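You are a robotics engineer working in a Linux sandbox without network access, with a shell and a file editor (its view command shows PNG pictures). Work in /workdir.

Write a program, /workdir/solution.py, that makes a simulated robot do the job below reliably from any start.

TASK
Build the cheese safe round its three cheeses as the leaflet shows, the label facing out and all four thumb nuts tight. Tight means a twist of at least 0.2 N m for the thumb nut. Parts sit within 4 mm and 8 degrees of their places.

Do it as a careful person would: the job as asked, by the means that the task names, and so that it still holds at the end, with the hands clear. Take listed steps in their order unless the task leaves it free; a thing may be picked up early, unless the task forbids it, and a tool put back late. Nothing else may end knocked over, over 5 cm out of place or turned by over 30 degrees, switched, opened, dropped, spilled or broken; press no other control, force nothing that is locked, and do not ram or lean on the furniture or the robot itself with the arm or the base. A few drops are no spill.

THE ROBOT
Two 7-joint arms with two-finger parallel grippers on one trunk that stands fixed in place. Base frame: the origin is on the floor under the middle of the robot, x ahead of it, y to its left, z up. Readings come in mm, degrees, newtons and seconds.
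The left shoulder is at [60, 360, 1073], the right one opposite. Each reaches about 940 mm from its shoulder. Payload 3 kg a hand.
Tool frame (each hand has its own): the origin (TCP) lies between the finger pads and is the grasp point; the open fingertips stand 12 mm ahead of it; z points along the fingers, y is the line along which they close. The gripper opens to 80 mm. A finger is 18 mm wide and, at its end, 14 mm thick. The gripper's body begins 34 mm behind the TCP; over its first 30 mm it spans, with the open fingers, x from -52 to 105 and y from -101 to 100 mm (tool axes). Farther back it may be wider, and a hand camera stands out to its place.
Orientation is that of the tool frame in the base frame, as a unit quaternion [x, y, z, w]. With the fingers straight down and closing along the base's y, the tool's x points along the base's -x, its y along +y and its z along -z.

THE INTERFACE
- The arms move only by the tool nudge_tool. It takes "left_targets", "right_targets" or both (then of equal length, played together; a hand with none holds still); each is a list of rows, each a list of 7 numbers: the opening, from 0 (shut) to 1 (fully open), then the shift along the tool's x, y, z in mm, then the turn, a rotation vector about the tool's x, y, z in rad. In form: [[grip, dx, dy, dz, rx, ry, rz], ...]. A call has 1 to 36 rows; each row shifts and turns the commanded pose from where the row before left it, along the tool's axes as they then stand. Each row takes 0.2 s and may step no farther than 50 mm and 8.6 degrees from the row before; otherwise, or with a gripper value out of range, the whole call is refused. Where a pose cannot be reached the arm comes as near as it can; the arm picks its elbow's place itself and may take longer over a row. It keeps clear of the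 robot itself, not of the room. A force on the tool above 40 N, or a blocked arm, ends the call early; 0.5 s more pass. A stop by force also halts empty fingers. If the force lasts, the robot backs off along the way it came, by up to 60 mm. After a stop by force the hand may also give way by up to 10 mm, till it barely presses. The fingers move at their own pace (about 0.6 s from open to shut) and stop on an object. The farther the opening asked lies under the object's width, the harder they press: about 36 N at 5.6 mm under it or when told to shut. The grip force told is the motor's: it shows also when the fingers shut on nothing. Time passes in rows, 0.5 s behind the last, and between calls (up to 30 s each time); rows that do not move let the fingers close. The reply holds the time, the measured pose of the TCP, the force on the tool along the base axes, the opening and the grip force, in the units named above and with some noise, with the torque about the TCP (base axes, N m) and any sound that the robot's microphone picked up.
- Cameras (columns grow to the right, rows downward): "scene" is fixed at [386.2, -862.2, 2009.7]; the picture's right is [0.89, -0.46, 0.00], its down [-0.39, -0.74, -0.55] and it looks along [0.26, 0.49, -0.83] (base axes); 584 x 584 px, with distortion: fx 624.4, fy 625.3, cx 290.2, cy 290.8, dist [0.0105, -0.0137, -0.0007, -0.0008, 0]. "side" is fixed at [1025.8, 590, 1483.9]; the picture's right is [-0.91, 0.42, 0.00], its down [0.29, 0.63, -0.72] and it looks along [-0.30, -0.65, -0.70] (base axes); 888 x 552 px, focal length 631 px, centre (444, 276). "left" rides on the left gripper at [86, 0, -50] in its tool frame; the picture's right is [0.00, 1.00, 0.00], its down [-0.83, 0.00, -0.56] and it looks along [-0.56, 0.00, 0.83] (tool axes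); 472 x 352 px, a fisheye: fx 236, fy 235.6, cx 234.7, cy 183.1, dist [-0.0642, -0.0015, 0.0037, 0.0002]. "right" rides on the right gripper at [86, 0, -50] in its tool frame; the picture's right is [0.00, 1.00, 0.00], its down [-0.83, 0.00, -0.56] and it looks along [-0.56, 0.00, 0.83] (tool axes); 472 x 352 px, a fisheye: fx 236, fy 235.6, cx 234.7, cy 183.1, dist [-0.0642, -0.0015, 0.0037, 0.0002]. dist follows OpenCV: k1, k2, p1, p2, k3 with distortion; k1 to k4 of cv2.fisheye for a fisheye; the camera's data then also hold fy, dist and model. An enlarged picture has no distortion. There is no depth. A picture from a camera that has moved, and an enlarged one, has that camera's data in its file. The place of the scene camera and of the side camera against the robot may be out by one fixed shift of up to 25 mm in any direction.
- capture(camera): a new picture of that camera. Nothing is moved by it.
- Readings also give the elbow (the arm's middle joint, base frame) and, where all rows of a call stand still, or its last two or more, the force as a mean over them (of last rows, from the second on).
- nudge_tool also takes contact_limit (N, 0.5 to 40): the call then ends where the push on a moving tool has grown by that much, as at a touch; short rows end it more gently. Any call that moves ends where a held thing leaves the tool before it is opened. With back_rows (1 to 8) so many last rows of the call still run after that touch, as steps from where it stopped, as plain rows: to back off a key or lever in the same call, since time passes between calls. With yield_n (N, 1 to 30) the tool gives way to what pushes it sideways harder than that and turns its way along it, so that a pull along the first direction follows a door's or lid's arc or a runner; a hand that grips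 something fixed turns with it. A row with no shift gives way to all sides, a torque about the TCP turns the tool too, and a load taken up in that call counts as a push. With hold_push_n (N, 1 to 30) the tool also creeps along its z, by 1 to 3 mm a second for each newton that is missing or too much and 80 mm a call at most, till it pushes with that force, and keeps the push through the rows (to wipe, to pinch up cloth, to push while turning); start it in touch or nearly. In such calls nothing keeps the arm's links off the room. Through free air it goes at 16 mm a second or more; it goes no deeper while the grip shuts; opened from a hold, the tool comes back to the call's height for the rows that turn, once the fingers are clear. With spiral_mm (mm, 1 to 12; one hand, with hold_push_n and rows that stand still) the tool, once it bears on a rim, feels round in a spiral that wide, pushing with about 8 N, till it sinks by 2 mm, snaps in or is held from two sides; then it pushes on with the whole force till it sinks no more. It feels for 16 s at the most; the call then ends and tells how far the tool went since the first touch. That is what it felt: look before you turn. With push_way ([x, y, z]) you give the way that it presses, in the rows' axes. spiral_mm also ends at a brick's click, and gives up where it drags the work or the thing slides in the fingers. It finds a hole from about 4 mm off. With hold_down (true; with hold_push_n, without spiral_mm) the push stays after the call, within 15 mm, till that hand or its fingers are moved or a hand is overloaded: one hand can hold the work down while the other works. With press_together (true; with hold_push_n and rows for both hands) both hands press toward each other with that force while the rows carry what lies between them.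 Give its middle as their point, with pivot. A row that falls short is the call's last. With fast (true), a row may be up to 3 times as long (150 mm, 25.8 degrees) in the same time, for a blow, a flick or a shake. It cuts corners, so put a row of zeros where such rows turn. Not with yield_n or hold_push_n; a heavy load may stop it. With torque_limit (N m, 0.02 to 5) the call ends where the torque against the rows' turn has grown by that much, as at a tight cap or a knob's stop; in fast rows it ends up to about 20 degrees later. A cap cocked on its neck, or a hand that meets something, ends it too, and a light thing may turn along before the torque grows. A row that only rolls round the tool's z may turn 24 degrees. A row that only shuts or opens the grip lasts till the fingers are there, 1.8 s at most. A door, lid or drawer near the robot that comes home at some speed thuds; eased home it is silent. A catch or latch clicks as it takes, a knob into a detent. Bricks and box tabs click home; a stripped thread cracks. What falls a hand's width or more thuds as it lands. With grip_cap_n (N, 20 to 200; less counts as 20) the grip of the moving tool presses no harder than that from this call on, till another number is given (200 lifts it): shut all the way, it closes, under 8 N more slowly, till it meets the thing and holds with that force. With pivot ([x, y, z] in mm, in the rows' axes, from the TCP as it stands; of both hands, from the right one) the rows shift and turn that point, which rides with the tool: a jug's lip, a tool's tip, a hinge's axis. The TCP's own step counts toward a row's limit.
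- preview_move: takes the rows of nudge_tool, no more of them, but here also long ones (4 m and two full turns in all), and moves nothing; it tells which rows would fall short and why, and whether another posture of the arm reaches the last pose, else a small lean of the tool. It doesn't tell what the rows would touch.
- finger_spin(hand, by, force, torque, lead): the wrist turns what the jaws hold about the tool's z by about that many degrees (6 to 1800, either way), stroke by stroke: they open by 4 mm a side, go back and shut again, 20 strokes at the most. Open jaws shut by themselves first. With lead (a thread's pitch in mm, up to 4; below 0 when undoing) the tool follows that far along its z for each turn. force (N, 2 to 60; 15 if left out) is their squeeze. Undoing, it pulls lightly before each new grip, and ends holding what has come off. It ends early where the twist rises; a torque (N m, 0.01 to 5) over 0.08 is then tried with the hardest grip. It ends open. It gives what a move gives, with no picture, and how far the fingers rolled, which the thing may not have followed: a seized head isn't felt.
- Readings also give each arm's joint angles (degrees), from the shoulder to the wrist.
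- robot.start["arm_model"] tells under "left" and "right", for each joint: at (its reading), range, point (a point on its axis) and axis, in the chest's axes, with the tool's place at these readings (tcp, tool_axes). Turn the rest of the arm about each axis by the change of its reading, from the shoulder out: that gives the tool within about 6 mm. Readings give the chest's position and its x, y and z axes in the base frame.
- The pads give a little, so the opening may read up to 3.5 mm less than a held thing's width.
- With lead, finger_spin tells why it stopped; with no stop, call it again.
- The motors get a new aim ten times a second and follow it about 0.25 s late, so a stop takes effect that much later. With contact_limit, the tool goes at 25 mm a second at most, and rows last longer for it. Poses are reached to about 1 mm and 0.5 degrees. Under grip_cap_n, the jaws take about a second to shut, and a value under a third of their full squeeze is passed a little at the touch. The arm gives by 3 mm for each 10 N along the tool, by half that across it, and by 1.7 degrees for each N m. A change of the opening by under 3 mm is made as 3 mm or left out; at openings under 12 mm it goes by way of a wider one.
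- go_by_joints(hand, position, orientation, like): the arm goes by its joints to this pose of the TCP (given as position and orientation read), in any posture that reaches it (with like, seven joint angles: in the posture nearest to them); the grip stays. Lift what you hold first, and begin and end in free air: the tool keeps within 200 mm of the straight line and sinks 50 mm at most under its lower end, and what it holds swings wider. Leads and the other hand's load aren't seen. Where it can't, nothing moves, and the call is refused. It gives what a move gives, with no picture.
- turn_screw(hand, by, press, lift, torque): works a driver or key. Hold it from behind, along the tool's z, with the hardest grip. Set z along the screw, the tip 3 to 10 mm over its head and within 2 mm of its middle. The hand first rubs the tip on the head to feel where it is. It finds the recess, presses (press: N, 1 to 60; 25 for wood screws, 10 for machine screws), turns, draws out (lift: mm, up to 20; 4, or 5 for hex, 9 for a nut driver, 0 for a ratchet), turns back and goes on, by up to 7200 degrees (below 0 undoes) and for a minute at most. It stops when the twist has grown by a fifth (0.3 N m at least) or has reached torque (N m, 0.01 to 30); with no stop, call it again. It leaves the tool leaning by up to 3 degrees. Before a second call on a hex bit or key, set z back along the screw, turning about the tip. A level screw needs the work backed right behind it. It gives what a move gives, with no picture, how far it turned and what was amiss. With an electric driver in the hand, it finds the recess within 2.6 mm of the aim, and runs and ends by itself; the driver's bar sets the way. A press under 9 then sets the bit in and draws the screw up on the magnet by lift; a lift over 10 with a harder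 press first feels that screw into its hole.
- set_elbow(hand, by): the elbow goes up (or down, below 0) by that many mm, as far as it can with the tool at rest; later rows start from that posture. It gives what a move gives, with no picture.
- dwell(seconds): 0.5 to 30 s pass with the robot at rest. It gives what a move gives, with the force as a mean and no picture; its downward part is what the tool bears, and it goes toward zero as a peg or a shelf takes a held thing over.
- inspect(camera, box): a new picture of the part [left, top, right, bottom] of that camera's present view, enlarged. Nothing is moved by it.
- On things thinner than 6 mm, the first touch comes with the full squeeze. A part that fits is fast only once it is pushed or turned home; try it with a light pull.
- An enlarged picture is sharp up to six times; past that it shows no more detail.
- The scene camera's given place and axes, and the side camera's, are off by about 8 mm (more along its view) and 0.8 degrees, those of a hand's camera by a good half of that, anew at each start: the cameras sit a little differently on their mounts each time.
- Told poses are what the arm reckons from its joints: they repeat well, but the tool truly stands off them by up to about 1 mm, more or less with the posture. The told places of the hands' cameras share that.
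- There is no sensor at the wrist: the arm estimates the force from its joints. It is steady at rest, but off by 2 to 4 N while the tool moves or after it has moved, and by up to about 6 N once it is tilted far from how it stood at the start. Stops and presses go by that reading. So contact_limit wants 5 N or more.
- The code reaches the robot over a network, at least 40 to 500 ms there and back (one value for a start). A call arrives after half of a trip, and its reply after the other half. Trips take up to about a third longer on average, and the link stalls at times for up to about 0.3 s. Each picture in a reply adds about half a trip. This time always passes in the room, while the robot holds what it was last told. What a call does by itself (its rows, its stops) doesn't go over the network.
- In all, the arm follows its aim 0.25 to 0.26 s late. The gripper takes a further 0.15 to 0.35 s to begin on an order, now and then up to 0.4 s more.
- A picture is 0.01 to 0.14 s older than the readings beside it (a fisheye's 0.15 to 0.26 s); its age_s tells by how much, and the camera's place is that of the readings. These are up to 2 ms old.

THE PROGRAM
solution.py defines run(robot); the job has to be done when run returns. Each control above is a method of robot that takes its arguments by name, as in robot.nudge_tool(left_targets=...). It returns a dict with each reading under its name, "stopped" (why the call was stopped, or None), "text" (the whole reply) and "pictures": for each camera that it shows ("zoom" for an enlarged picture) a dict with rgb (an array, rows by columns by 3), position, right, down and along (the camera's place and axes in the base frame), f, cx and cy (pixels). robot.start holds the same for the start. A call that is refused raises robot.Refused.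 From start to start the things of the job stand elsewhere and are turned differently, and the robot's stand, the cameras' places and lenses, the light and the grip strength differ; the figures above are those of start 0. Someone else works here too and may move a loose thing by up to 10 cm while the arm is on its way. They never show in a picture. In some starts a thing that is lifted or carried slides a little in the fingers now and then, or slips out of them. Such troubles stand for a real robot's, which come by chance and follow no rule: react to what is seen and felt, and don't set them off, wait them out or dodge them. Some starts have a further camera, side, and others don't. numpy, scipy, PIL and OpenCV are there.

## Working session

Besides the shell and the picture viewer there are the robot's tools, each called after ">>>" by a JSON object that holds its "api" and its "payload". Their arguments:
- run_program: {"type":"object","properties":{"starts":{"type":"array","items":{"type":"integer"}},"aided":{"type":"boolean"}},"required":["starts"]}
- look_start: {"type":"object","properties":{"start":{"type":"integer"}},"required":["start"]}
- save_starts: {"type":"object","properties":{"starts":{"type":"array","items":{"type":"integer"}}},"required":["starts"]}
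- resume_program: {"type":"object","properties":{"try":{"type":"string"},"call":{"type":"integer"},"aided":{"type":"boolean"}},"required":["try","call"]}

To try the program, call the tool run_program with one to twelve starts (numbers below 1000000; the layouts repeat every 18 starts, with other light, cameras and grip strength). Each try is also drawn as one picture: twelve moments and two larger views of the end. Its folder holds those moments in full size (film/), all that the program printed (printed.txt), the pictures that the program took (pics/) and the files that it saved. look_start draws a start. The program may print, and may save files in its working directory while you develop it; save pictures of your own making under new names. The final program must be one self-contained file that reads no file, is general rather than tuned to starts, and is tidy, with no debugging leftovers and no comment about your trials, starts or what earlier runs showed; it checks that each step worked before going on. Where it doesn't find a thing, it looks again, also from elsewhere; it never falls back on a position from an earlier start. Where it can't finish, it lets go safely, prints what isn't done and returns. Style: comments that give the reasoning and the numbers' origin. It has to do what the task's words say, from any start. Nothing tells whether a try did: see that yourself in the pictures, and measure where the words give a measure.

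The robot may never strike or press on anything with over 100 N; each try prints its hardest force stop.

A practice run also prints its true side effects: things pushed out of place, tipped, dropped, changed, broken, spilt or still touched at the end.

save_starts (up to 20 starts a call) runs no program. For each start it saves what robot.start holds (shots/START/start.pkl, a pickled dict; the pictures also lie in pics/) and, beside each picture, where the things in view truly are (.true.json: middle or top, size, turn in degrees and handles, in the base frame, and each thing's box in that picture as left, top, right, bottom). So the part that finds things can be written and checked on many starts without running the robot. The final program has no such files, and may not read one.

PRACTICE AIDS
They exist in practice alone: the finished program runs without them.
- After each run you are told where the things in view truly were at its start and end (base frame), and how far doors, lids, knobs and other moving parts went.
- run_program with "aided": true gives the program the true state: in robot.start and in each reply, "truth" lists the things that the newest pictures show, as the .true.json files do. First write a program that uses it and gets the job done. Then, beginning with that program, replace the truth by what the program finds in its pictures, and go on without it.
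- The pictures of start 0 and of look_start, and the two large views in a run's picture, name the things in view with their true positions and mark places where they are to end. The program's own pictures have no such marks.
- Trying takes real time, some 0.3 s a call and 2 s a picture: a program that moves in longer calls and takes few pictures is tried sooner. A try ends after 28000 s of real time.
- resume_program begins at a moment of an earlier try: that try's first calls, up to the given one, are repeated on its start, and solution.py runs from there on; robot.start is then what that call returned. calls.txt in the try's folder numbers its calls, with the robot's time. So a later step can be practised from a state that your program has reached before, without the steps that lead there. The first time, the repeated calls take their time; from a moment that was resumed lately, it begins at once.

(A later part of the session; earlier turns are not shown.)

View /tmp/a.png

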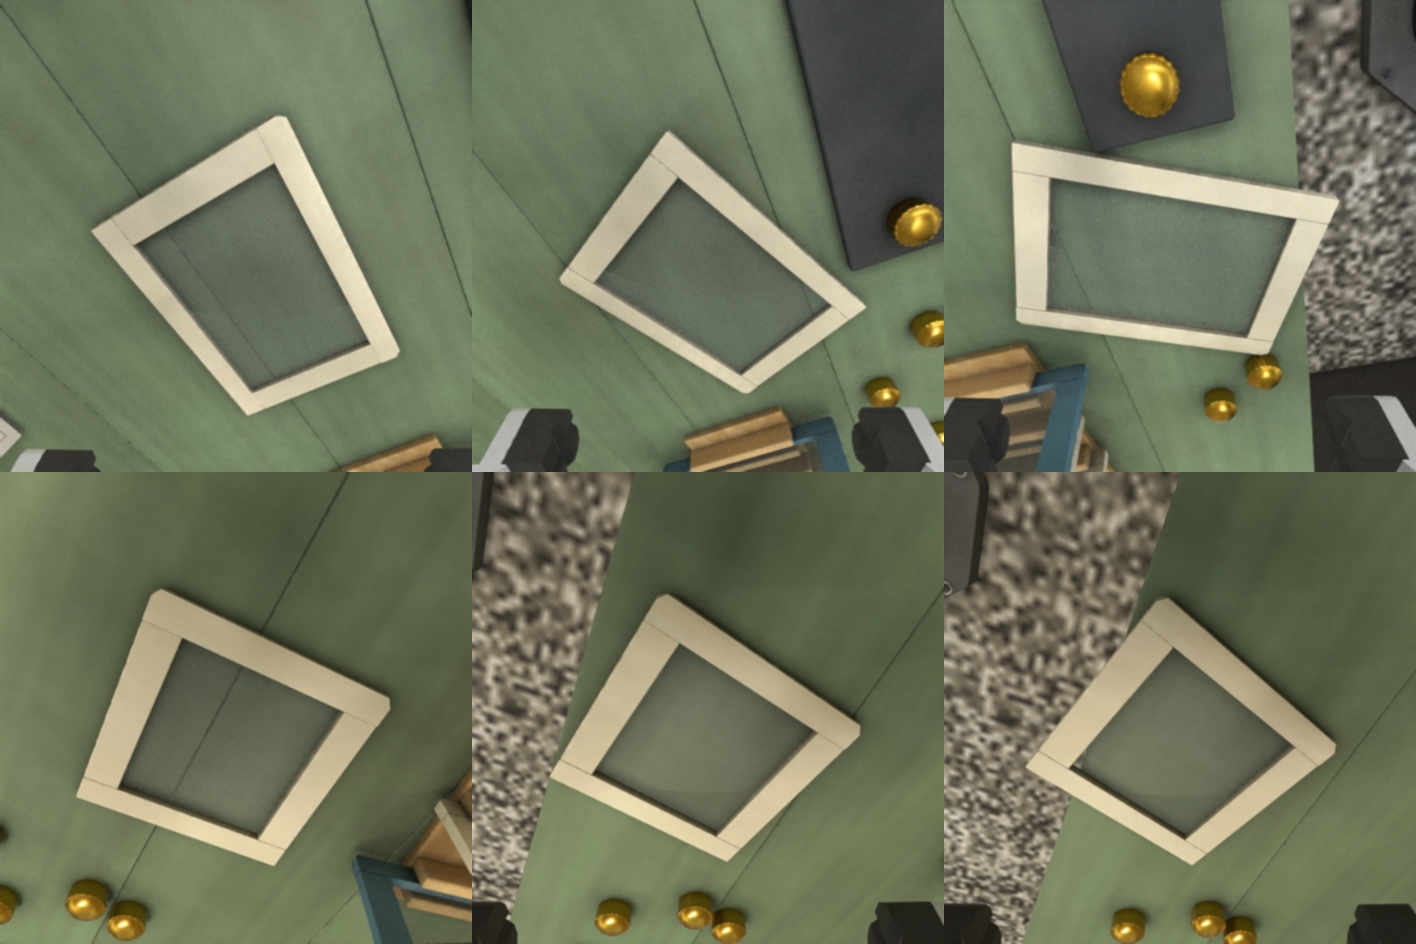

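```bash
cd /workdir; wc -l dev/geo.py dev/shapes.py dev/vision.py dev/finder.py dev/arms.py dev/routes.py dev/bench.py dev/builder.py; cat dev/geo.py dev/shapes.py
```

```text
    89 dev/geo.py
   275 dev/shapes.py
   400 dev/vision.py
   261 dev/finder.py
   188 dev/arms.py
   149 dev/routes.py
   398 dev/bench.py
   815 dev/builder.py
  2575 total
from contextlib import suppress
from functools import cache, partial
from itertools import islice, product

import cv2
import numpy as np
from scipy.ndimage import gaussian_filter1d
from scipy.sparse import coo_matrix
from scipy.sparse.csgraph import dijkstra
from scipy.spatial.transform import Rotation

# ----------------------------------------------------------------------------
# Poses: 4 x 4 matrices in the base frame, mm
# ----------------------------------------------------------------------------

UP = np.array([0.0, 0.0, 1.0])


def frame(position=(0, 0, 0), axes=np.eye(3)):
    pose = np.eye(4)
    pose[:3, :3], pose[:3, 3] = axes, position
    return pose


def turn(axis, degrees):
    return frame(axes=Rotation.from_euler(axis, degrees, degrees=True).as_matrix())


def shift(x=0.0, y=0.0, z=0.0):
    return frame((x, y, z))


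def placed(x, y, z, yaw):
    return shift(x, y, z) @ turn("z", yaw)


def from_step(step):
    """The pose of a small step: three shifts, then a rotation vector."""
    return frame(step[:3], Rotation.from_rotvec(step[3:]).as_matrix())


def to_step(pose):
    return np.r_[pose[:3, 3], Rotation.from_matrix(pose[:3, :3]).as_rotvec()]


def inverse(pose):
    return frame(-pose[:3, :3].T @ pose[:3, 3], pose[:3, :3].T)


def apply(pose, points):
    return np.asarray(points, float) @ pose[:3, :3].T + pose[:3, 3]


def wrap(degrees):
    return (degrees + 180.0) % 360.0 - 180.0


def yaw_of(pose):
    return float(np.degrees(np.arctan2(pose[1, 0], pose[0, 0])))


def tilt_of(pose):
    return float(np.degrees(np.arccos(np.clip(pose[2, 2], -1, 1))))


def raised(pose, height):
    return shift(z=height) @ pose


def gap(a, b):
    """Distance (mm) and angle (degrees) between two poses."""
    step = to_step(inverse(a) @ b)
    return float(np.linalg.norm(step[:3])), float(np.degrees(np.linalg.norm(step[3:])))


def between(a, b, share):
    return a @ from_step(share * to_step(inverse(a) @ b))


def corners(low, high):
    return np.array([[x, y, z] for x in (low[0], high[0]) for y in (low[1], high[1])
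                     for z in (low[2], high[2])], float)


def nearest_box(points, boxes, most):
    """The least distance from the points to the boxes, below 0 if one lies inside, `most` at most."""
    points = points[((points > boxes[:, 0].min(0) - most) & (points < boxes[:, 1].max(0) + most)).all(1)]
    outside = np.maximum(boxes[:, 0] - points[:, None], points[:, None] - boxes[:, 1])
    return (np.linalg.norm(np.maximum(outside, 0), axis=2) + np.minimum(outside.max(2), 0)).min(initial=most)


# ----------------------------------------------------------------------------
# The parts. Sizes are measured from enlarged pictures; each part's origin is
# the middle of its underside.
# ----------------------------------------------------------------------------

TABLE = 740.0                       # height of the table top
TABLE_AREA = ((550, -750), (990, 550))   # its usable part; the leaflet stands behind
TABLE_BLOCK = np.array([[(545, -755, 0), (1250, 555, TABLE)]])   # what the hands keep out of
FLOOR, DECK, ROD_TOP = 14.0, 20.0, 166.0  # base: recess and sockets, top face, rod tips
RODS = [(95, 70), (-95, 70), (95, -70), (-95, -70)]
POST_HEIGHT, PANEL_HEIGHT, SLAT_TOP = 130.0, 123.0, 10.8
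GROOVE = 7.0                        # from a post's middle to the floor of a groove
RAIL = 109.0                        # a panel's top rail begins at this height
EAVES = FLOOR + POST_HEIGHT         # the roof lies on the posts
ROOF = 10.0                         # its thickness
SLATE_TOP, STAND_FLOOR = 8.0, 8.0   # what the cheeses and the panels stand on at first


def outline(points, z):
    return [((*a, z), (*b, z)) for a, b in zip(points, points[1:] + points[:1])]


def rectangle(half_x, half_y, z, at=(0, 0)):
    return outline([(at[0] + sx * half_x, at[1] + sy * half_y)
                    for sx, sy in ((-1, -1), (1, -1), (1, 1), (-1, 1))], z)


def circle(radius, z, at=(0, 0)):
    angles = np.arange(16) * np.pi / 8
    return outline([(at[0] + radius * np.cos(a), at[1] + radius * np.sin(a)) for a in angles], z)


def block(half_x, half_y, low, high, at=(0, 0)):
    return (at[0] - half_x, at[1] - half_y, low), (at[0] + half_x, at[1] + half_y, high)


def uprights(points, low, high):
    return [((*p, low), (*p, high)) for p in points]


def block_edges(half_x, half_y, low, high, at=(0, 0)):
    foot = rectangle(half_x, half_y, low, at)
    return foot + rectangle(half_x, half_y, high, at) + uprights([a[:2] for a, _ in foot], low, high)


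def along_edges(edges, spacing):
    """Points on the edges, with the edges' directions there."""
    points, directions = [np.zeros((0, 3))], [np.zeros((0, 3))]
    for a, b in np.array(edges, float):
        length = np.linalg.norm(b - a)
        count = max(1, round(length / spacing))
        points.append(a + np.outer((np.arange(count) + 0.5) / count, b - a))
        directions.append(np.tile((b - a) / length, (count, 1)))
    return np.vstack(points), np.vstack(directions)


def lattice(low, high, spacing):
    ticks = [np.linspace(a, b, int(np.ceil((b - a) / spacing)) + 1) for a, b in zip(low, high)]
    return np.stack(np.meshgrid(*ticks, indexing="ij"), -1).reshape(-1, len(ticks))


def skin_of(boxes, rounds=(), spacing=7.0):
    """Points on the faces of boxes and turned bodies; they stand for them in clearance checks."""
    points = []
    for low, high in boxes:
        inner = lattice(low, high, spacing)
        points.append(inner[(np.isclose(inner, low) | np.isclose(inner, high)).any(1)])
    for x, y, profile in rounds:
        line = np.array([(0, profile[0][1]), *profile, (0, profile[-1][1])])
        for a, b in zip(line, line[1:]):
            points += [[(x + r * np.cos(angle), y + r * np.sin(angle), z) for angle in np.arange(0, 6.28, 6.28 / int(r + 2))]
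                       for r, z in np.linspace(a, b, int(np.linalg.norm(b - a) / spacing) + 2)[1:]]
    return np.vstack(points)


class Shape:
    """Boxes hide things and are in the way, edges are what a picture shows.
    Rounds are turned bodies (x, y, [(radius, z), ...]), seen by their outline.
    `face_edges` lie on a thin part's faces and run together when it is seen edge-on.
    `top` is the height of the face seen from above, `bore` the radius kept
    clear of its dark middle, `period` the turn after which it looks the same."""

    def __init__(self, boxes=(), edges=(), rounds=(), face_edges=(), spacing=5.0,
                 top=None, colour=None, bore=0.0, period=180):
        self.boxes = np.array(boxes, float).reshape(-1, 2, 3)
        self.points, self.directions = along_edges(edges, spacing)
        self.on_faces = along_edges(face_edges, spacing)
        self.spacing, self.top, self.colour, self.bore, self.period = spacing, top, colour, bore, period
        angles = np.arange(40) * np.pi / 20
        self.rounds = [np.array([(x + r * np.cos(a), y + r * np.sin(a), z)
                                 for r, z in profile for a in angles]) for x, y, profile in rounds]
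        around = [(body.min(0), body.max(0)) for body in self.rounds]
        self.bulk = np.array(list(self.boxes) + around)
        self.low, self.high = self.bulk[:, 0].min(0), self.bulk[:, 1].max(0)
        self.skin = skin_of(self.boxes, rounds)
        # Points 3 mm inside: two thin parts in one plane would hardly reach into each other's skin.
        cores = [(np.minimum(low + 3, high - 3), high - 3) for low, high in self.boxes]
        self.core = np.vstack([skin_of([box]) for box in cores] + [self.bulk.mean(1)])
        self.hull = np.vstack([corners(*box) for box in self.boxes] + self.rounds)
        self.middle = UP * self.high[2] / 2
        self.is_round = not len(self.boxes)

    def resting(self, attitude):
        """Turned like this, with its middle over the origin and its lowest point on the plane."""
        x, y, _ = apply(attitude, self.middle)
        return shift(-x, -y, -apply(attitude, self.hull)[:, 2].min()) @ attitude

    def seen_from(self, eye):
        """Edge points and directions for an eye at this place of the shape's frame."""
        points, directions = [self.points], [self.directions]
        if abs(eye[1]) > 25:
            points.append(self.on_faces[0])
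            directions.append(self.on_faces[1])
        for body in self.rounds:
            rays = body - eye
            ahead = rays.mean(0) / np.linalg.norm(rays.mean(0))
            across = np.linalg.svd(ahead[None])[2][1:]
            flat = rays @ across.T / np.maximum(rays @ ahead, 1.0)[:, None]
            rim = body[cv2.convexHull((1000 * flat).astype(np.float32), returnPoints=False)[:, 0]]
            more = along_edges(list(zip(rim, np.roll(rim, -1, 0))), self.spacing)
            points.append(more[0])
            directions.append(more[1])
        return np.vstack(points), np.vstack(directions)


class RodEnd(Shape):
    """Only the two flanks count: the rings of a rod's tip and of its hole are too easily mixed up."""

    def seen_from(self, eye):
        points, directions = super().seen_from(eye)
        flanks = np.abs(directions[:, 2]) > 0.9
        return points[flanks], directions[flanks]


class FlatPanel(Shape):
    """A panel that lies shows little but its outline and that of the gauze. Where the eye sees a side
    of the frame, that is this side's lower edge, or the gauze in the middle plane; else the upper edge."""

    def __init__(self, standing):
        half = standing.high[0]
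        outer = [(-half, 0, 0), (half, 0, 0), (half, 0, PANEL_HEIGHT), (-half, 0, PANEL_HEIGHT)]
        inner = [(20 - half, 0, 14), (20 - half, 0, RAIL), (half - 20, 0, RAIL), (half - 20, 0, 14)]
        edges = [(ring[i - 1], ring[i]) for ring in (outer, inner) for i in range(4)]
        super().__init__(standing.boxes, edges, spacing=4.0, colour=standing.colour)
        self.lowest = np.where(np.arange(len(self.points)) < len(along_edges(edges[:4], 4.0)[0]), -3, 0)

    def seen_from(self, eye):
        side_shows = (np.cross((0, 1, 0), self.directions) * (eye - self.points)).sum(1) > 0
        return self.points + np.outer(np.where(side_shows, self.lowest, 3), (0, np.sign(eye[1]), 0)), self.directions


def base_shape():
    """A board's foot is lost in its shadow, so only the top's edges count."""
    edges = rectangle(118, 93, DECK) + rectangle(87.25, 46.35, DECK)
    for rod in RODS:
        edges += rectangle(13.9, 13.9, DECK, rod)
    rods = [(*rod, [(2.7, FLOOR), (2.8, ROD_TOP - 1), (2, ROD_TOP)]) for rod in RODS]
    return Shape([block(118, 93, 0, DECK)], edges, rods, top=DECK, colour="wood")


def rack_shape():
    boxes = [block(78, 45, 0, SLAT_TOP)]
    edges = [((-76, y, SLAT_TOP), (76, y, SLAT_TOP))
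             for slat in range(6) for y in (15.4 * slat - 45, 15.4 * slat - 32)]
    for end in (-82, 82):
        boxes.append(block(4, 45, 0, 28, (end, 0)))
        edges += block_edges(3.85, 44.85, 0, 27.7, (end, 0))    # the bars' edges are eased
    return Shape(boxes, edges, top=SLAT_TOP, colour="pale wood")


def post_section(half=13, groove=4):
    """The grooves, 8 wide and 6 deep, lie in the +x and +y faces."""
    return [(-half, -half), (half, -half), (half, -groove), (GROOVE, -groove), (GROOVE, groove), (half, groove),
            (half, half), (groove, half), (groove, GROOVE), (-groove, GROOVE), (-groove, half), (-half, half)]


def post_top_shape():
    """Only the top face, with its eased edges: among the walls the rest of a post misleads more than it tells."""
    return Shape([block(13, 13, -1, 0)], outline(post_section(12.85, 4.1), 0) + circle(4.1, 0), spacing=1.2)


def post_shape():
    section = post_section()
    edges = outline(section, POST_HEIGHT) + circle(4.05, POST_HEIGHT) + outline(section, 0)
    edges += uprights([p for p in section if 13 in np.abs(p)], 0, POST_HEIGHT)
    pieces = [(-13, -13, 7, 7), (7, -13, 13, -4), (-13, 7, -4, 13), (4, 4, 13, 13)]
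    boxes = [((a, b, 0), (c, d, POST_HEIGHT)) for a, b, c, d in pieces]
    return Shape(boxes, edges, spacing=2.5, top=POST_HEIGHT, colour="wood", bore=6.0, period=360)


def panel_shape(half, colour):
    """A frame 6 thick with rails of 14 and stiles of 20; the gauze hides nothing."""
    boxes = [block(half, 3, 0, 14), block(half, 3, RAIL, PANEL_HEIGHT),
             block(10, 3, 14, RAIL, (10 - half, 0)), block(10, 3, 14, RAIL, (half - 10, 0))]
    # Seen edge-on, only the corners and the top rail's joint tell how high it is: more points there.
    marks = [((x, y - 0.25, z), (x, y + 0.25, z))
             for x in (-half, half) for z in (0, RAIL, PANEL_HEIGHT) for y in np.linspace(-1.8, 1.8, 7)]
    edges = block_edges(half, 3.2, 0, PANEL_HEIGHT)     # the bright wood bleeds over its edges by 0.2 mm
    return Shape(boxes, edges + marks, face_edges=block_edges(half - 20, 3, 14, RAIL),
                 spacing=4.0, top=PANEL_HEIGHT, colour=colour)


def roof_shape():
    edges = rectangle(118, 93, ROOF)
    for rod in RODS:
        edges += circle(4.0, ROOF, rod)
    return Shape([block(118, 93, 0, ROOF), block(45, 8, ROOF, 34)], edges, top=ROOF, colour="wood")


def turned_shape(profile, top, colour):
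    return Shape(rounds=[(0, 0, profile)], spacing=2.0, top=top, colour=colour, period=1)


SHAPES = {
    "base": base_shape(),
    "rack": rack_shape(),
    "post": post_shape(),
    "post top": post_top_shape(),
    "roof": roof_shape(),
    "long panel": panel_shape(87, "cream"),
    "short panel": panel_shape(62, "cream"),
    "labelled panel": panel_shape(87, "blue"),
    "nut": turned_shape([(11.7, 0), (12.3, 0.6), (12.3, 12.8), (10.4, 15.2), (6, 17.3), (1, 18)], 13.0, "brass"),
    "goat cheese": turned_shape([(18.5, 0), (21.3, 3), (22.4, 10), (22.4, 18), (21, 27), (18, 30.5)], 20.0, "white"),
    "washed cheese": turned_shape([(19, 0), (21.3, 3), (22, 10), (22, 24), (21, 33), (18, 36)], 22.0, "orange"),
    "ashed cheese": turned_shape([(20, 0), (22, 3), (21.5, 8), (13.5, 44), (10, 47.5)], 22.0, "grey"),
    "slate": Shape([block(115, 35, 0, SLATE_TOP)], rectangle(115, 35, SLATE_TOP), top=SLATE_TOP, colour="dark"),
    "stand": Shape([block(53, 34, 0, 32)]),     # the piece of the stand under one panel
    "rod end": RodEnd(rounds=[(0, 0, [(2.95, -9), (2.95, -2)])], spacing=0.5),
}
PANELS = ("labelled panel", "long panel", "short panel")
# How the tall parts look once they have toppled. A post's grooves may lie on any side, so they are left out.
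TOPPLED = {kind: FlatPanel(SHAPES[kind]) for kind in PANELS}
TOPPLED["post"] = Shape([block(13, 13, 0, POST_HEIGHT)], block_edges(13, 13, 0, POST_HEIGHT), spacing=2.5, colour="wood")


class Part:
    """A thing with its pose: in the base frame, or in the tool frame of the hand that holds it."""

    def __init__(self, kind, pose, hand=None, shape=None):
        self.kind, self.pose, self.hand = kind, pose, hand
        self.shape = shape or SHAPES[kind]
        self.home = None        # where it last stood on the table, once it has been taken
        self.seat = None        # its pose on the base, once it is built in

    @property
    def place(self):
        return self.pose[:3, 3]

    @property
    def middle(self):
        return apply(self.pose, self.shape.middle)

    @property
    def has_fallen(self):
        return tilt_of(self.pose) > 45


def hand_boxes(opening):
    """The gripper in its tool frame: fingertips, fingers, body, wrist, a box
    on its back, and the camera on its stalk."""
    boxes = [block(24, 102, -48, -34), block(35, 104, -160, -48), block(46, 46, -250, -95),
             ((-52, -17, -100), (-24, 17, -40)), ((24, -6, -105), (85, 6, -56)), ((74, -13, -80), (110, 13, -39))]
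    for side in (-1, 1):
        boxes.append(block(9, 7, -6, 12, (0, side * (opening / 2 + 7))))
        boxes.append(block(10.5, 10, -20, -6, (0, side * (opening / 2 + 11))))
        boxes.append(block(10.5, 13, -34, -20, (0, side * (opening / 2 + 14))))
    return np.array(boxes, float)


@cache
def hand_skin(opening):
    return skin_of(hand_boxes(opening), spacing=10.0)
```

```bash
cd /workdir; cat dev/arms.py dev/routes.py
```

```text
# ----------------------------------------------------------------------------
# The arms
# ----------------------------------------------------------------------------

class Mishap(Exception):
    """Something did not go as planned; the step looks again and starts over."""


def tool_pose(x, y, z, yaw, tilt=0.0, lean=0.0):
    """Fingers down with the camera's side heading to `yaw`, then tilted about
    the tool's y and leaned about its x. These six numbers are a 'stance'."""
    return placed(x, y, z, yaw) @ turn("x", 180) @ turn("y", tilt) @ turn("x", lean)


class Arm:
    def __init__(self, name, start):
        self.name, self.side = name, 1 if name == "left" else -1
        self.shoulder = np.array([60.0, 360.0 * self.side, 1073.0])
        # Out of the other arm's way, and 600 mm from the shoulder: at about 520 the upper arm stands upright,
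        # where the first and third joints lose their hold on each other.
        self.rest = tool_pose(640, 470, 1020, 180) if name == "left" else tool_pose(630, -540, 1020, 180)
        self.held = self.grip = None
        self.opening = 80.0         # as asked; `width` is as measured
        self.read(start)
        self.camera = Camera(name, start["pictures"][name], self.pose)

    def read(self, reply, rows=None):
        """`aim` is the commanded pose, from which the next rows count. The tool sticks and slips
        about it by 0.4 mm at random, so after rows that ran through, a reading corrects it only in part."""
        axes = Rotation.from_quat(reply[self.name + "_orientation"]).as_matrix()
        self.pose = frame(reply[self.name + "_position"], axes)
        self.width = reply[self.name + "_gripper_width"]
        self.squeeze = reply[self.name + "_grip_force"]
        self.force = np.array(reply[self.name + "_contact_force"])
        self.moment = np.array(reply[self.name + "_moment"])
        self.joints = reply[self.name + "_joint angles"]
        if rows is None:
            self.aim = self.pose
        else:
            for row in rows:
                self.aim = self.aim @ from_step(np.array(row[1:]))
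            self.aim = between(self.aim, self.pose, 0.6 if np.abs(self.force).max() < 4 else 0.0)

    @property
    def span(self):
        """How far apart the fingers are, or are about to be."""
        return self.grip.width if self.held else self.opening

    def pinches(self, grip):
        """Is something of the grip's width between the fingers? The pads give by up to 3.5 mm."""
        return grip.width - 4.5 < self.width < grip.width + 2.5 and self.squeeze > 2

    def easy_yaw(self, place):
        """The middle of the 310 degrees that the wrist can turn through there."""
        x, y = np.moveaxis(np.asarray(place)[..., :2] - self.shoulder[:2], -1, 0)
        return 180 + np.degrees(np.arctan2(y, x)) - 45 * self.side

    def twist(self, pose):
        return wrap(yaw_of(pose) - self.easy_yaw(pose[:3, 3]))

    def stance(self, pose):
        _, pitch, roll = Rotation.from_matrix(pose[:3, :3]).as_euler("ZYX", degrees=True)
        return np.r_[pose[:3, 3], self.easy_yaw(pose[:3, 3]) + self.twist(pose), -pitch, wrap(roll - 180)]

    def spare_reach(self, places, fingers=-UP):
        """From the arm model: the wrist's middle lies 207 mm behind the TCP and
        88 mm aside, and stays within 719 mm of the shoulder."""
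        wrist = places - 207 * fingers - self.shoulder
        return 719 - np.hypot(wrist @ fingers, np.linalg.norm(np.cross(wrist, fingers), axis=-1) - 88)

    def reaches(self, pose, spare=8.0):
        return self.spare_reach(pose[:3, 3], pose[:3, 2]) >= spare and abs(self.twist(pose)) < 145

    def strain(self, pose):
        """The wrist's twist; and fingers that point away from the shoulder come in line with the forearm."""
        outward = (pose[:3, 3] - self.shoulder)[:2]
        return abs(self.twist(pose)) + 500 * max(pose[:2, 2] @ outward / np.linalg.norm(outward) - 0.2, 0)

    def is_at_ease(self, pose):
        """Neither nearly stretched nor near the upright."""
        return self.reaches(pose, 15) and np.linalg.norm((pose[:3, 3] - self.shoulder)[:2]) > 575

    def within_reach(self, pose, spare=4.0):
        """The pose, drawn level towards the shoulder as far as need be."""
        inward = (self.shoulder - pose[:3, 3]) * (1, 1, 0)
        poses = (frame(share * inward) @ pose for share in np.arange(0, 0.6, 0.004))
        return next((p for p in poses if self.spare_reach(p[:3, 3], p[:3, 2]) >= spare), pose)

    def climb(self, pose, height):
        """Poses from this one up to a height, straight up as far as the arm is long enough."""
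        rise = max(height - pose[2, 3], 0)
        return [pose] + [self.within_reach(shift(z=z) @ pose) for z in np.linspace(0, rise, int(rise / 44 + 1.99))[1:]]

    def route(self, poses, step, degrees):
        """Poses from here through the given ones, no more than a step apart."""
        route, stance = [self.aim], self.stance(self.aim)
        for pose in poses:
            way = self.stance(pose) - stance
            count = int(np.ceil(max(np.linalg.norm(way[:3]) / step, np.linalg.norm(way[3:]) / degrees, 1e-6)))
            route += [tool_pose(*(stance + way * (i + 1) / count)) for i in range(count)]
            stance = stance + way
        return route

    def rows(self, poses, step, degrees=8.0):
        return self.rows_along(self.route(poses, step, degrees))

    def rows_along(self, route):
        return [[self.opening / 80, *map(float, to_step(inverse(a) @ b))] for a, b in zip(route, route[1:])]

    def still(self, count):
        return [[self.opening / 80] + [0.0] * 6] * count

    def roll(self, degrees, step=23.9):
        """Rows that only roll about the fingers, clockwise from above; they may be 24 degrees long."""
        count = max(1, int(np.ceil(abs(degrees) / step)))
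        return [[self.opening / 80] + [0.0] * 5 + [float(np.radians(degrees / count))]] * count


class Rig:
    """Moves and pictures; keeps the arms' readings up to date."""

    def __init__(self, robot):
        self.robot = robot
        self.left, self.right = self.arms = Arm("left", robot.start), Arm("right", robot.start)

    def play(self, rows, **options):
        """Play {arm: rows} together. Returns why they were stopped, if they were."""
        count = max(map(len, rows.values()))
        for first in range(0, count, 36):
            now = {arm: (own + arm.still(count - len(own)))[first:first + 36] for arm, own in rows.items()}
            reply = self.robot.nudge_tool(**{arm.name + "_targets": own for arm, own in now.items()}, **options)
            stopped = reply["stopped"] or next((key for key in reply if "out of reach" in key), None)
            for arm, own in now.items():
                arm.read(reply, None if stopped else own)
            if stopped:
                return stopped
        return None

    def move(self, routes, step=45.0, settle=0):
        """Move {arm: poses} through free air, a load at 150 mm/s at most; `settle` still rows let the arms come to rest."""
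        stopped = self.play({arm: arm.rows(poses, min(step, 30) if arm.held else step) + arm.still(settle)
                             for arm, poses in routes.items()})
        if stopped:
            raise Mishap(stopped)
        for arm, poses in routes.items():
            if arm.held and not arm.pinches(arm.grip):
                raise Mishap(f"the {arm.held.kind} has left the fingers")
            distance, angle = gap(arm.pose, poses[-1])
            if distance > 6 or angle > 3:
                raise Mishap(f"the {arm.name} arm ended {distance:.0f} mm and {angle:.0f} degrees off its aim")

    def can_follow(self, arm, poses):
        route = arm.route(poses, 45, 8)
        route = [route[i] for i in np.linspace(0, len(route) - 1, min(len(route), 36)).astype(int)]
        reply = self.robot.preview_move(**{arm.name + "_targets": arm.rows_along(route)})
        return arm.name + " hand would fall short" not in reply

    def go_by_joints(self, arm, goal, posture):
        try:
            arm.read(self.robot.go_by_joints(hand=arm.name, position=goal[:3, 3].tolist(), like=posture,
                                             orientation=Rotation.from_matrix(goal[:3, :3]).as_quat().tolist()))
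        except self.robot.Refused:
            print(f"The {arm.name} arm keeps its posture.")

    def picture(self, arm):
        picture = self.robot.capture(camera=arm.name)["pictures"][arm.name]
        return View(picture, arm.camera, arm.width)

    def enlarged(self, arm, points, margin=6.0):
        """An enlarged picture round these points and `margin` mm more, or None if they are out of view."""
        lens = arm.camera.lens
        seen = apply(inverse(arm.pose @ arm.camera.mount), points)
        seen = seen[seen[:, 2] > np.cos(np.radians(52)) * np.linalg.norm(seen, axis=1)]
        if not len(seen):
            return None
        pixels = to_pixels(lens, seen)
        border = margin * lens["f"] / np.linalg.norm(seen, axis=1)[:, None]
        low, high = (pixels - border).min(0), (pixels + border).max(0)
        # Six times is the most that shows more detail: a box of 472 / 6 pixels.
        half = np.maximum((high - low) / 2, 39)
        size = np.array([472, 352])
        box = np.r_[np.maximum((low + high) / 2 - half, 0), np.minimum((low + high) / 2 + half, size)]
        if (box[2:] - box[:2]).min() < 20:
            return None
        picture = self.robot.inspect(camera=arm.name, box=[int(b) for b in box])["pictures"]["zoom"]
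        return View(picture, arm.camera, arm.width)


# ----------------------------------------------------------------------------
# Routes for sliding and for carrying
# ----------------------------------------------------------------------------

ROOM = ((200, -1100), (1300, 900))      # more than the hands can reach


def hand_and_load(opening, held=None):
    return np.vstack([hand_skin(opening)] + ([apply(held.pose, held.shape.skin)] if held else []))


def clearance(tool, opening, cloud, held=None):
    """How near the hand, and what it holds, come to the cloud's points (up to 25 mm)."""
    least = nearest_box(apply(inverse(tool), cloud), hand_boxes(opening), 25.0)
    if held:
        least = nearest_box(apply(inverse(tool @ held.pose), cloud), held.shape.bulk, least)
    return least


def table_clearance(tool, opening, held=None):
    return nearest_box(apply(tool, hand_and_load(opening, held)), TABLE_BLOCK, 25.0)


def room_map(things, area):
    """A function that tells how far points are, seen from above, from the things and from the area's border."""
    low, high = np.array(area)
    free = np.pad(np.ones((high - low) // 2, np.uint8), 1)

    def cells(points):
        index = ((points[..., :2] - low) / 2 + 1).astype(int).clip(0, np.array(free.shape) - 1)
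        return index[..., 0], index[..., 1]

    free[cells(things)] = 0
    distances = 2 * cv2.distanceTransform(free, cv2.DIST_L2, 5)
    return lambda points: distances[cells(points)]


def ticks_through(place, low, high):
    """Lattice lines 10 mm apart, in x and in y, that cover an area and cross at the place; and its index among them."""
    before = np.maximum(np.ceil((place[:2] - low) / 10), 0).astype(int)
    return [np.arange(p - 10 * n, max(p, end) + 10, 10) for p, n, end in zip(place, before, high)], tuple(before)


def cheapest_route(where, toll, first, goal_cost):
    """Search a lattice of three dimensions, in which a step costs its length by `where` times
    the toll. Returns `where` along the way from the node `first` to the best goal, or None."""
    number = np.arange(toll.size).reshape(toll.shape)
    nodes, links = np.argwhere(np.isfinite(toll)), []
    for move in lattice((-1, -1, -1), (1, 1, 1), 1)[:13].astype(int):   # the other 13 are their opposites
        inner = nodes[((nodes + move >= 0) & (nodes + move < toll.shape)).all(1)]
        a, b = tuple(inner.T), tuple((inner + move).T)
        cost = np.linalg.norm(where[a] - where[b], axis=1) * (toll[a] + toll[b]) / 2
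        links.append(np.column_stack([number[a], number[b], cost])[np.isfinite(cost)])
    links = np.vstack(links)
    graph = coo_matrix((links[:, 2], links[:, :2].T.astype(int)), shape=(toll.size,) * 2)
    cost, before = dijkstra(graph, directed=False, indices=number[first], return_predecessors=True)
    cost += goal_cost.ravel()
    route = [cost.argmin()]
    while before[route[-1]] >= 0:
        route.append(before[route[-1]])
    return where.reshape(toll.size, -1)[route[::-1]] if np.isfinite(cost.min()) else None


def slide_route(arm, part, grip, cloud, overhang, turns, goal_cost):
    """Slide a flat part with the hand at this grip. Returns its moves, each counted from where it is now, on the
    cheapest way to a good goal; or None. goal_cost takes a function that carries a point of the part to all poses
    of the lattice, and their yaws. It may jut out over the table's front edge. A degree of turn counts as 2 mm."""
    start, tool = placed(*part.middle[:2], TABLE, yaw_of(part.pose)), part.pose @ grip.pose
    (xs, ys), first = ticks_through(part.middle, np.add(TABLE_AREA[0], 40), TABLE_AREA[1])
    x, y, yaws = np.meshgrid(xs, ys, yaw_of(start) + turns, indexing="ij")
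    cos, sin = np.cos(np.radians(yaws)), np.sin(np.radians(yaws))

    def carried(point):
        u, v, w = apply(inverse(start) @ part.pose, point)
        return np.stack([x + cos * u - sin * v, y + sin * u + cos * v, np.full(x.shape, TABLE + w)], -1)

    def room_for(points, pose, above, area):
        room = room_map(cloud[cloud[:, 2] > above], area)
        return np.min([room(carried(point)) for point in apply(pose, points)], 0)

    half, span = np.abs(apply(inverse(start) @ part.pose, part.shape.hull)).max(0)[:2], grip.opening / 2 + 14
    outline = np.vstack([along_edges(rectangle(*half, 0), 12)[0], lattice((*-half, 0), (*half, 0), 300)])
    fingers = lattice((-9, -span, 0), (9, span, 0), 200)
    body = np.vstack([lattice((-35, -104, 0), (35, 104, 0), 35), lattice((70, 0, 0), (110, 0, 0), 20)])
    area = np.subtract(TABLE_AREA, [(overhang, 0), (0, 0)])
    room = np.min([room_for(outline, inverse(part.pose) @ start, 0, area),
                   room_for(fingers, grip.pose, tool[2, 3] - 15, TABLE_AREA),
                   room_for(body, grip.pose, tool[2, 3] + 28, ROOM) - 14], 0)
    places = carried(grip.pose[:3, 3])
    twist = arm.easy_yaw(tool[:3, 3]) + arm.twist(tool) + turns - arm.easy_yaw(places)
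    possible = (room > 3) & (arm.spare_reach(places) > 6) & (np.abs(twist) < 145)
    toll = np.where(possible, 1 + 150 / room.clip(3) ** 2, np.inf)
    first += (np.abs(turns).argmin(),)
    toll[first] = 1
    route = cheapest_route(np.stack([x, y, 2 * yaws], -1), toll, first,
                           np.where(room > 8, goal_cost(carried, yaws), np.inf))
    return None if route is None else [placed(*node[:2], TABLE, node[2] / 2) @ inverse(start) for node in route]


def least_heights(body, xs, ys, stages, cloud):
    """How high the TCP has to be at each place and in each stage of its turn for the body's
    points to pass 4 mm over the table, and 8 mm over or 15 mm beside all that stands on it."""
    low = np.array([xs[0], ys[0]]) - 350
    grid = np.stack(np.meshgrid(np.arange(low[0], xs[-1] + 350, 5), np.arange(low[1], ys[-1] + 350, 5),
                                indexing="ij"), -1)
    skyline = (TABLE + 4) * ((grid > TABLE_BLOCK[0, 0, :2]) & (grid < TABLE_BLOCK[0, 1, :2])).all(-1)
    cells = np.rint((cloud[:, :2] - low) / 5).astype(int).clip(0, np.array(skyline.shape) - 1)
    np.maximum.at(skyline, tuple(cells.T), cloud[:, 2] + 8)
    skyline = cv2.dilate(skyline, cv2.getStructuringElement(cv2.MORPH_ELLIPSE, (7, 7)))
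    width = skyline.shape[1]
    nodes = (70 + 2 * np.arange(len(xs)))[:, None, None] * width + (70 + 2 * np.arange(len(ys)))[:, None]
    heights = []
    for angles in stages:
        points = apply(tool_pose(0, 0, 0, *angles), body)
        points = points[np.argsort(points[:, 2])]
        offsets, lowest = np.unique(np.rint(points[:, :2] / 5).astype(int) @ (width, 1), return_index=True)
        heights.append((skyline.ravel()[nodes + offsets] - points[lowest, 2]).max(-1))
    return np.stack(heights, -1)


def carry_route(arm, goal, cloud):
    """Poses that keep the load low, over bare table and away from its edge, so that a slip does least harm."""
    part, start, end = arm.held, arm.stance(arm.aim), arm.stance(goal)
    stages = np.linspace(start[3:], end[3:], int(np.linalg.norm(end[3:] - start[3:]) / 7.9) + 2)
    (xs, ys), first = ticks_through(start, np.minimum(start, end)[:2] - 120, np.maximum(start, end)[:2] + 120)
    floor = min(start[2], end[2])
    x, y, stage = np.meshgrid(xs, ys, np.arange(len(stages)), indexing="ij")
    z = np.maximum(least_heights(hand_and_load(arm.span, part), xs, ys, stages, cloud), floor)
    places, tools = np.stack([x, y, z], -1), [tool_pose(0, 0, 0, *angles) for angles in stages]
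    load = places + [apply(tool @ part.pose, part.shape.middle) for tool in tools]
    spare = np.stack([arm.spare_reach(places[:, :, i], tool[:3, 2]) for i, tool in enumerate(tools)], -1)
    # A falling part can hit what is within its own size. It rolls by 100 mm or so: from 110 to 190 mm
    # inside the edge, it stays both on the table and within reach.
    size = np.linalg.norm(part.shape.high)
    toll = (1 + (z - floor) / 20 + 3 * (1 - room_map(cloud, ROOM)(load) / size).clip(0)
            + (np.abs(load[..., 0] - TABLE_AREA[0][0] - 150) - 40).clip(0) / 20
            + 30 * ((spare < 8) | (np.abs(stages[:, 0] - arm.easy_yaw(places)) > 150)))
    goal_cost = np.full(toll.shape, np.inf)
    goal_cost[np.abs(xs - end[0]).argmin(), np.abs(ys - end[1]).argmin(), -1] = 0
    route = cheapest_route(np.concatenate([places, 8.0 * stage[..., None]], -1), toll, (*first, 0), goal_cost)
    route[-1, :2] = end[:2]
    # It rises early: dropped right beside an obstacle, a tall part would topple onto it.
    way = np.r_[0, np.linalg.norm(np.diff(route[:, :2], axis=0), axis=1).cumsum()]
    ahead = way - way[:, None]
    route[:, 2] = np.where((ahead > -21) & (ahead < 21 + 0.6 * part.shape.high[2]), route[:, 2], 0).max(1)
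    route[[0, -1], 2] = np.maximum(route[[0, -1], 2], (start[2], end[2]))
    return [tool_pose(*node[:3], *stages[round(node[3] / 8)]) for node in [*route[:-1:2], route[-1]]] + [goal]
```

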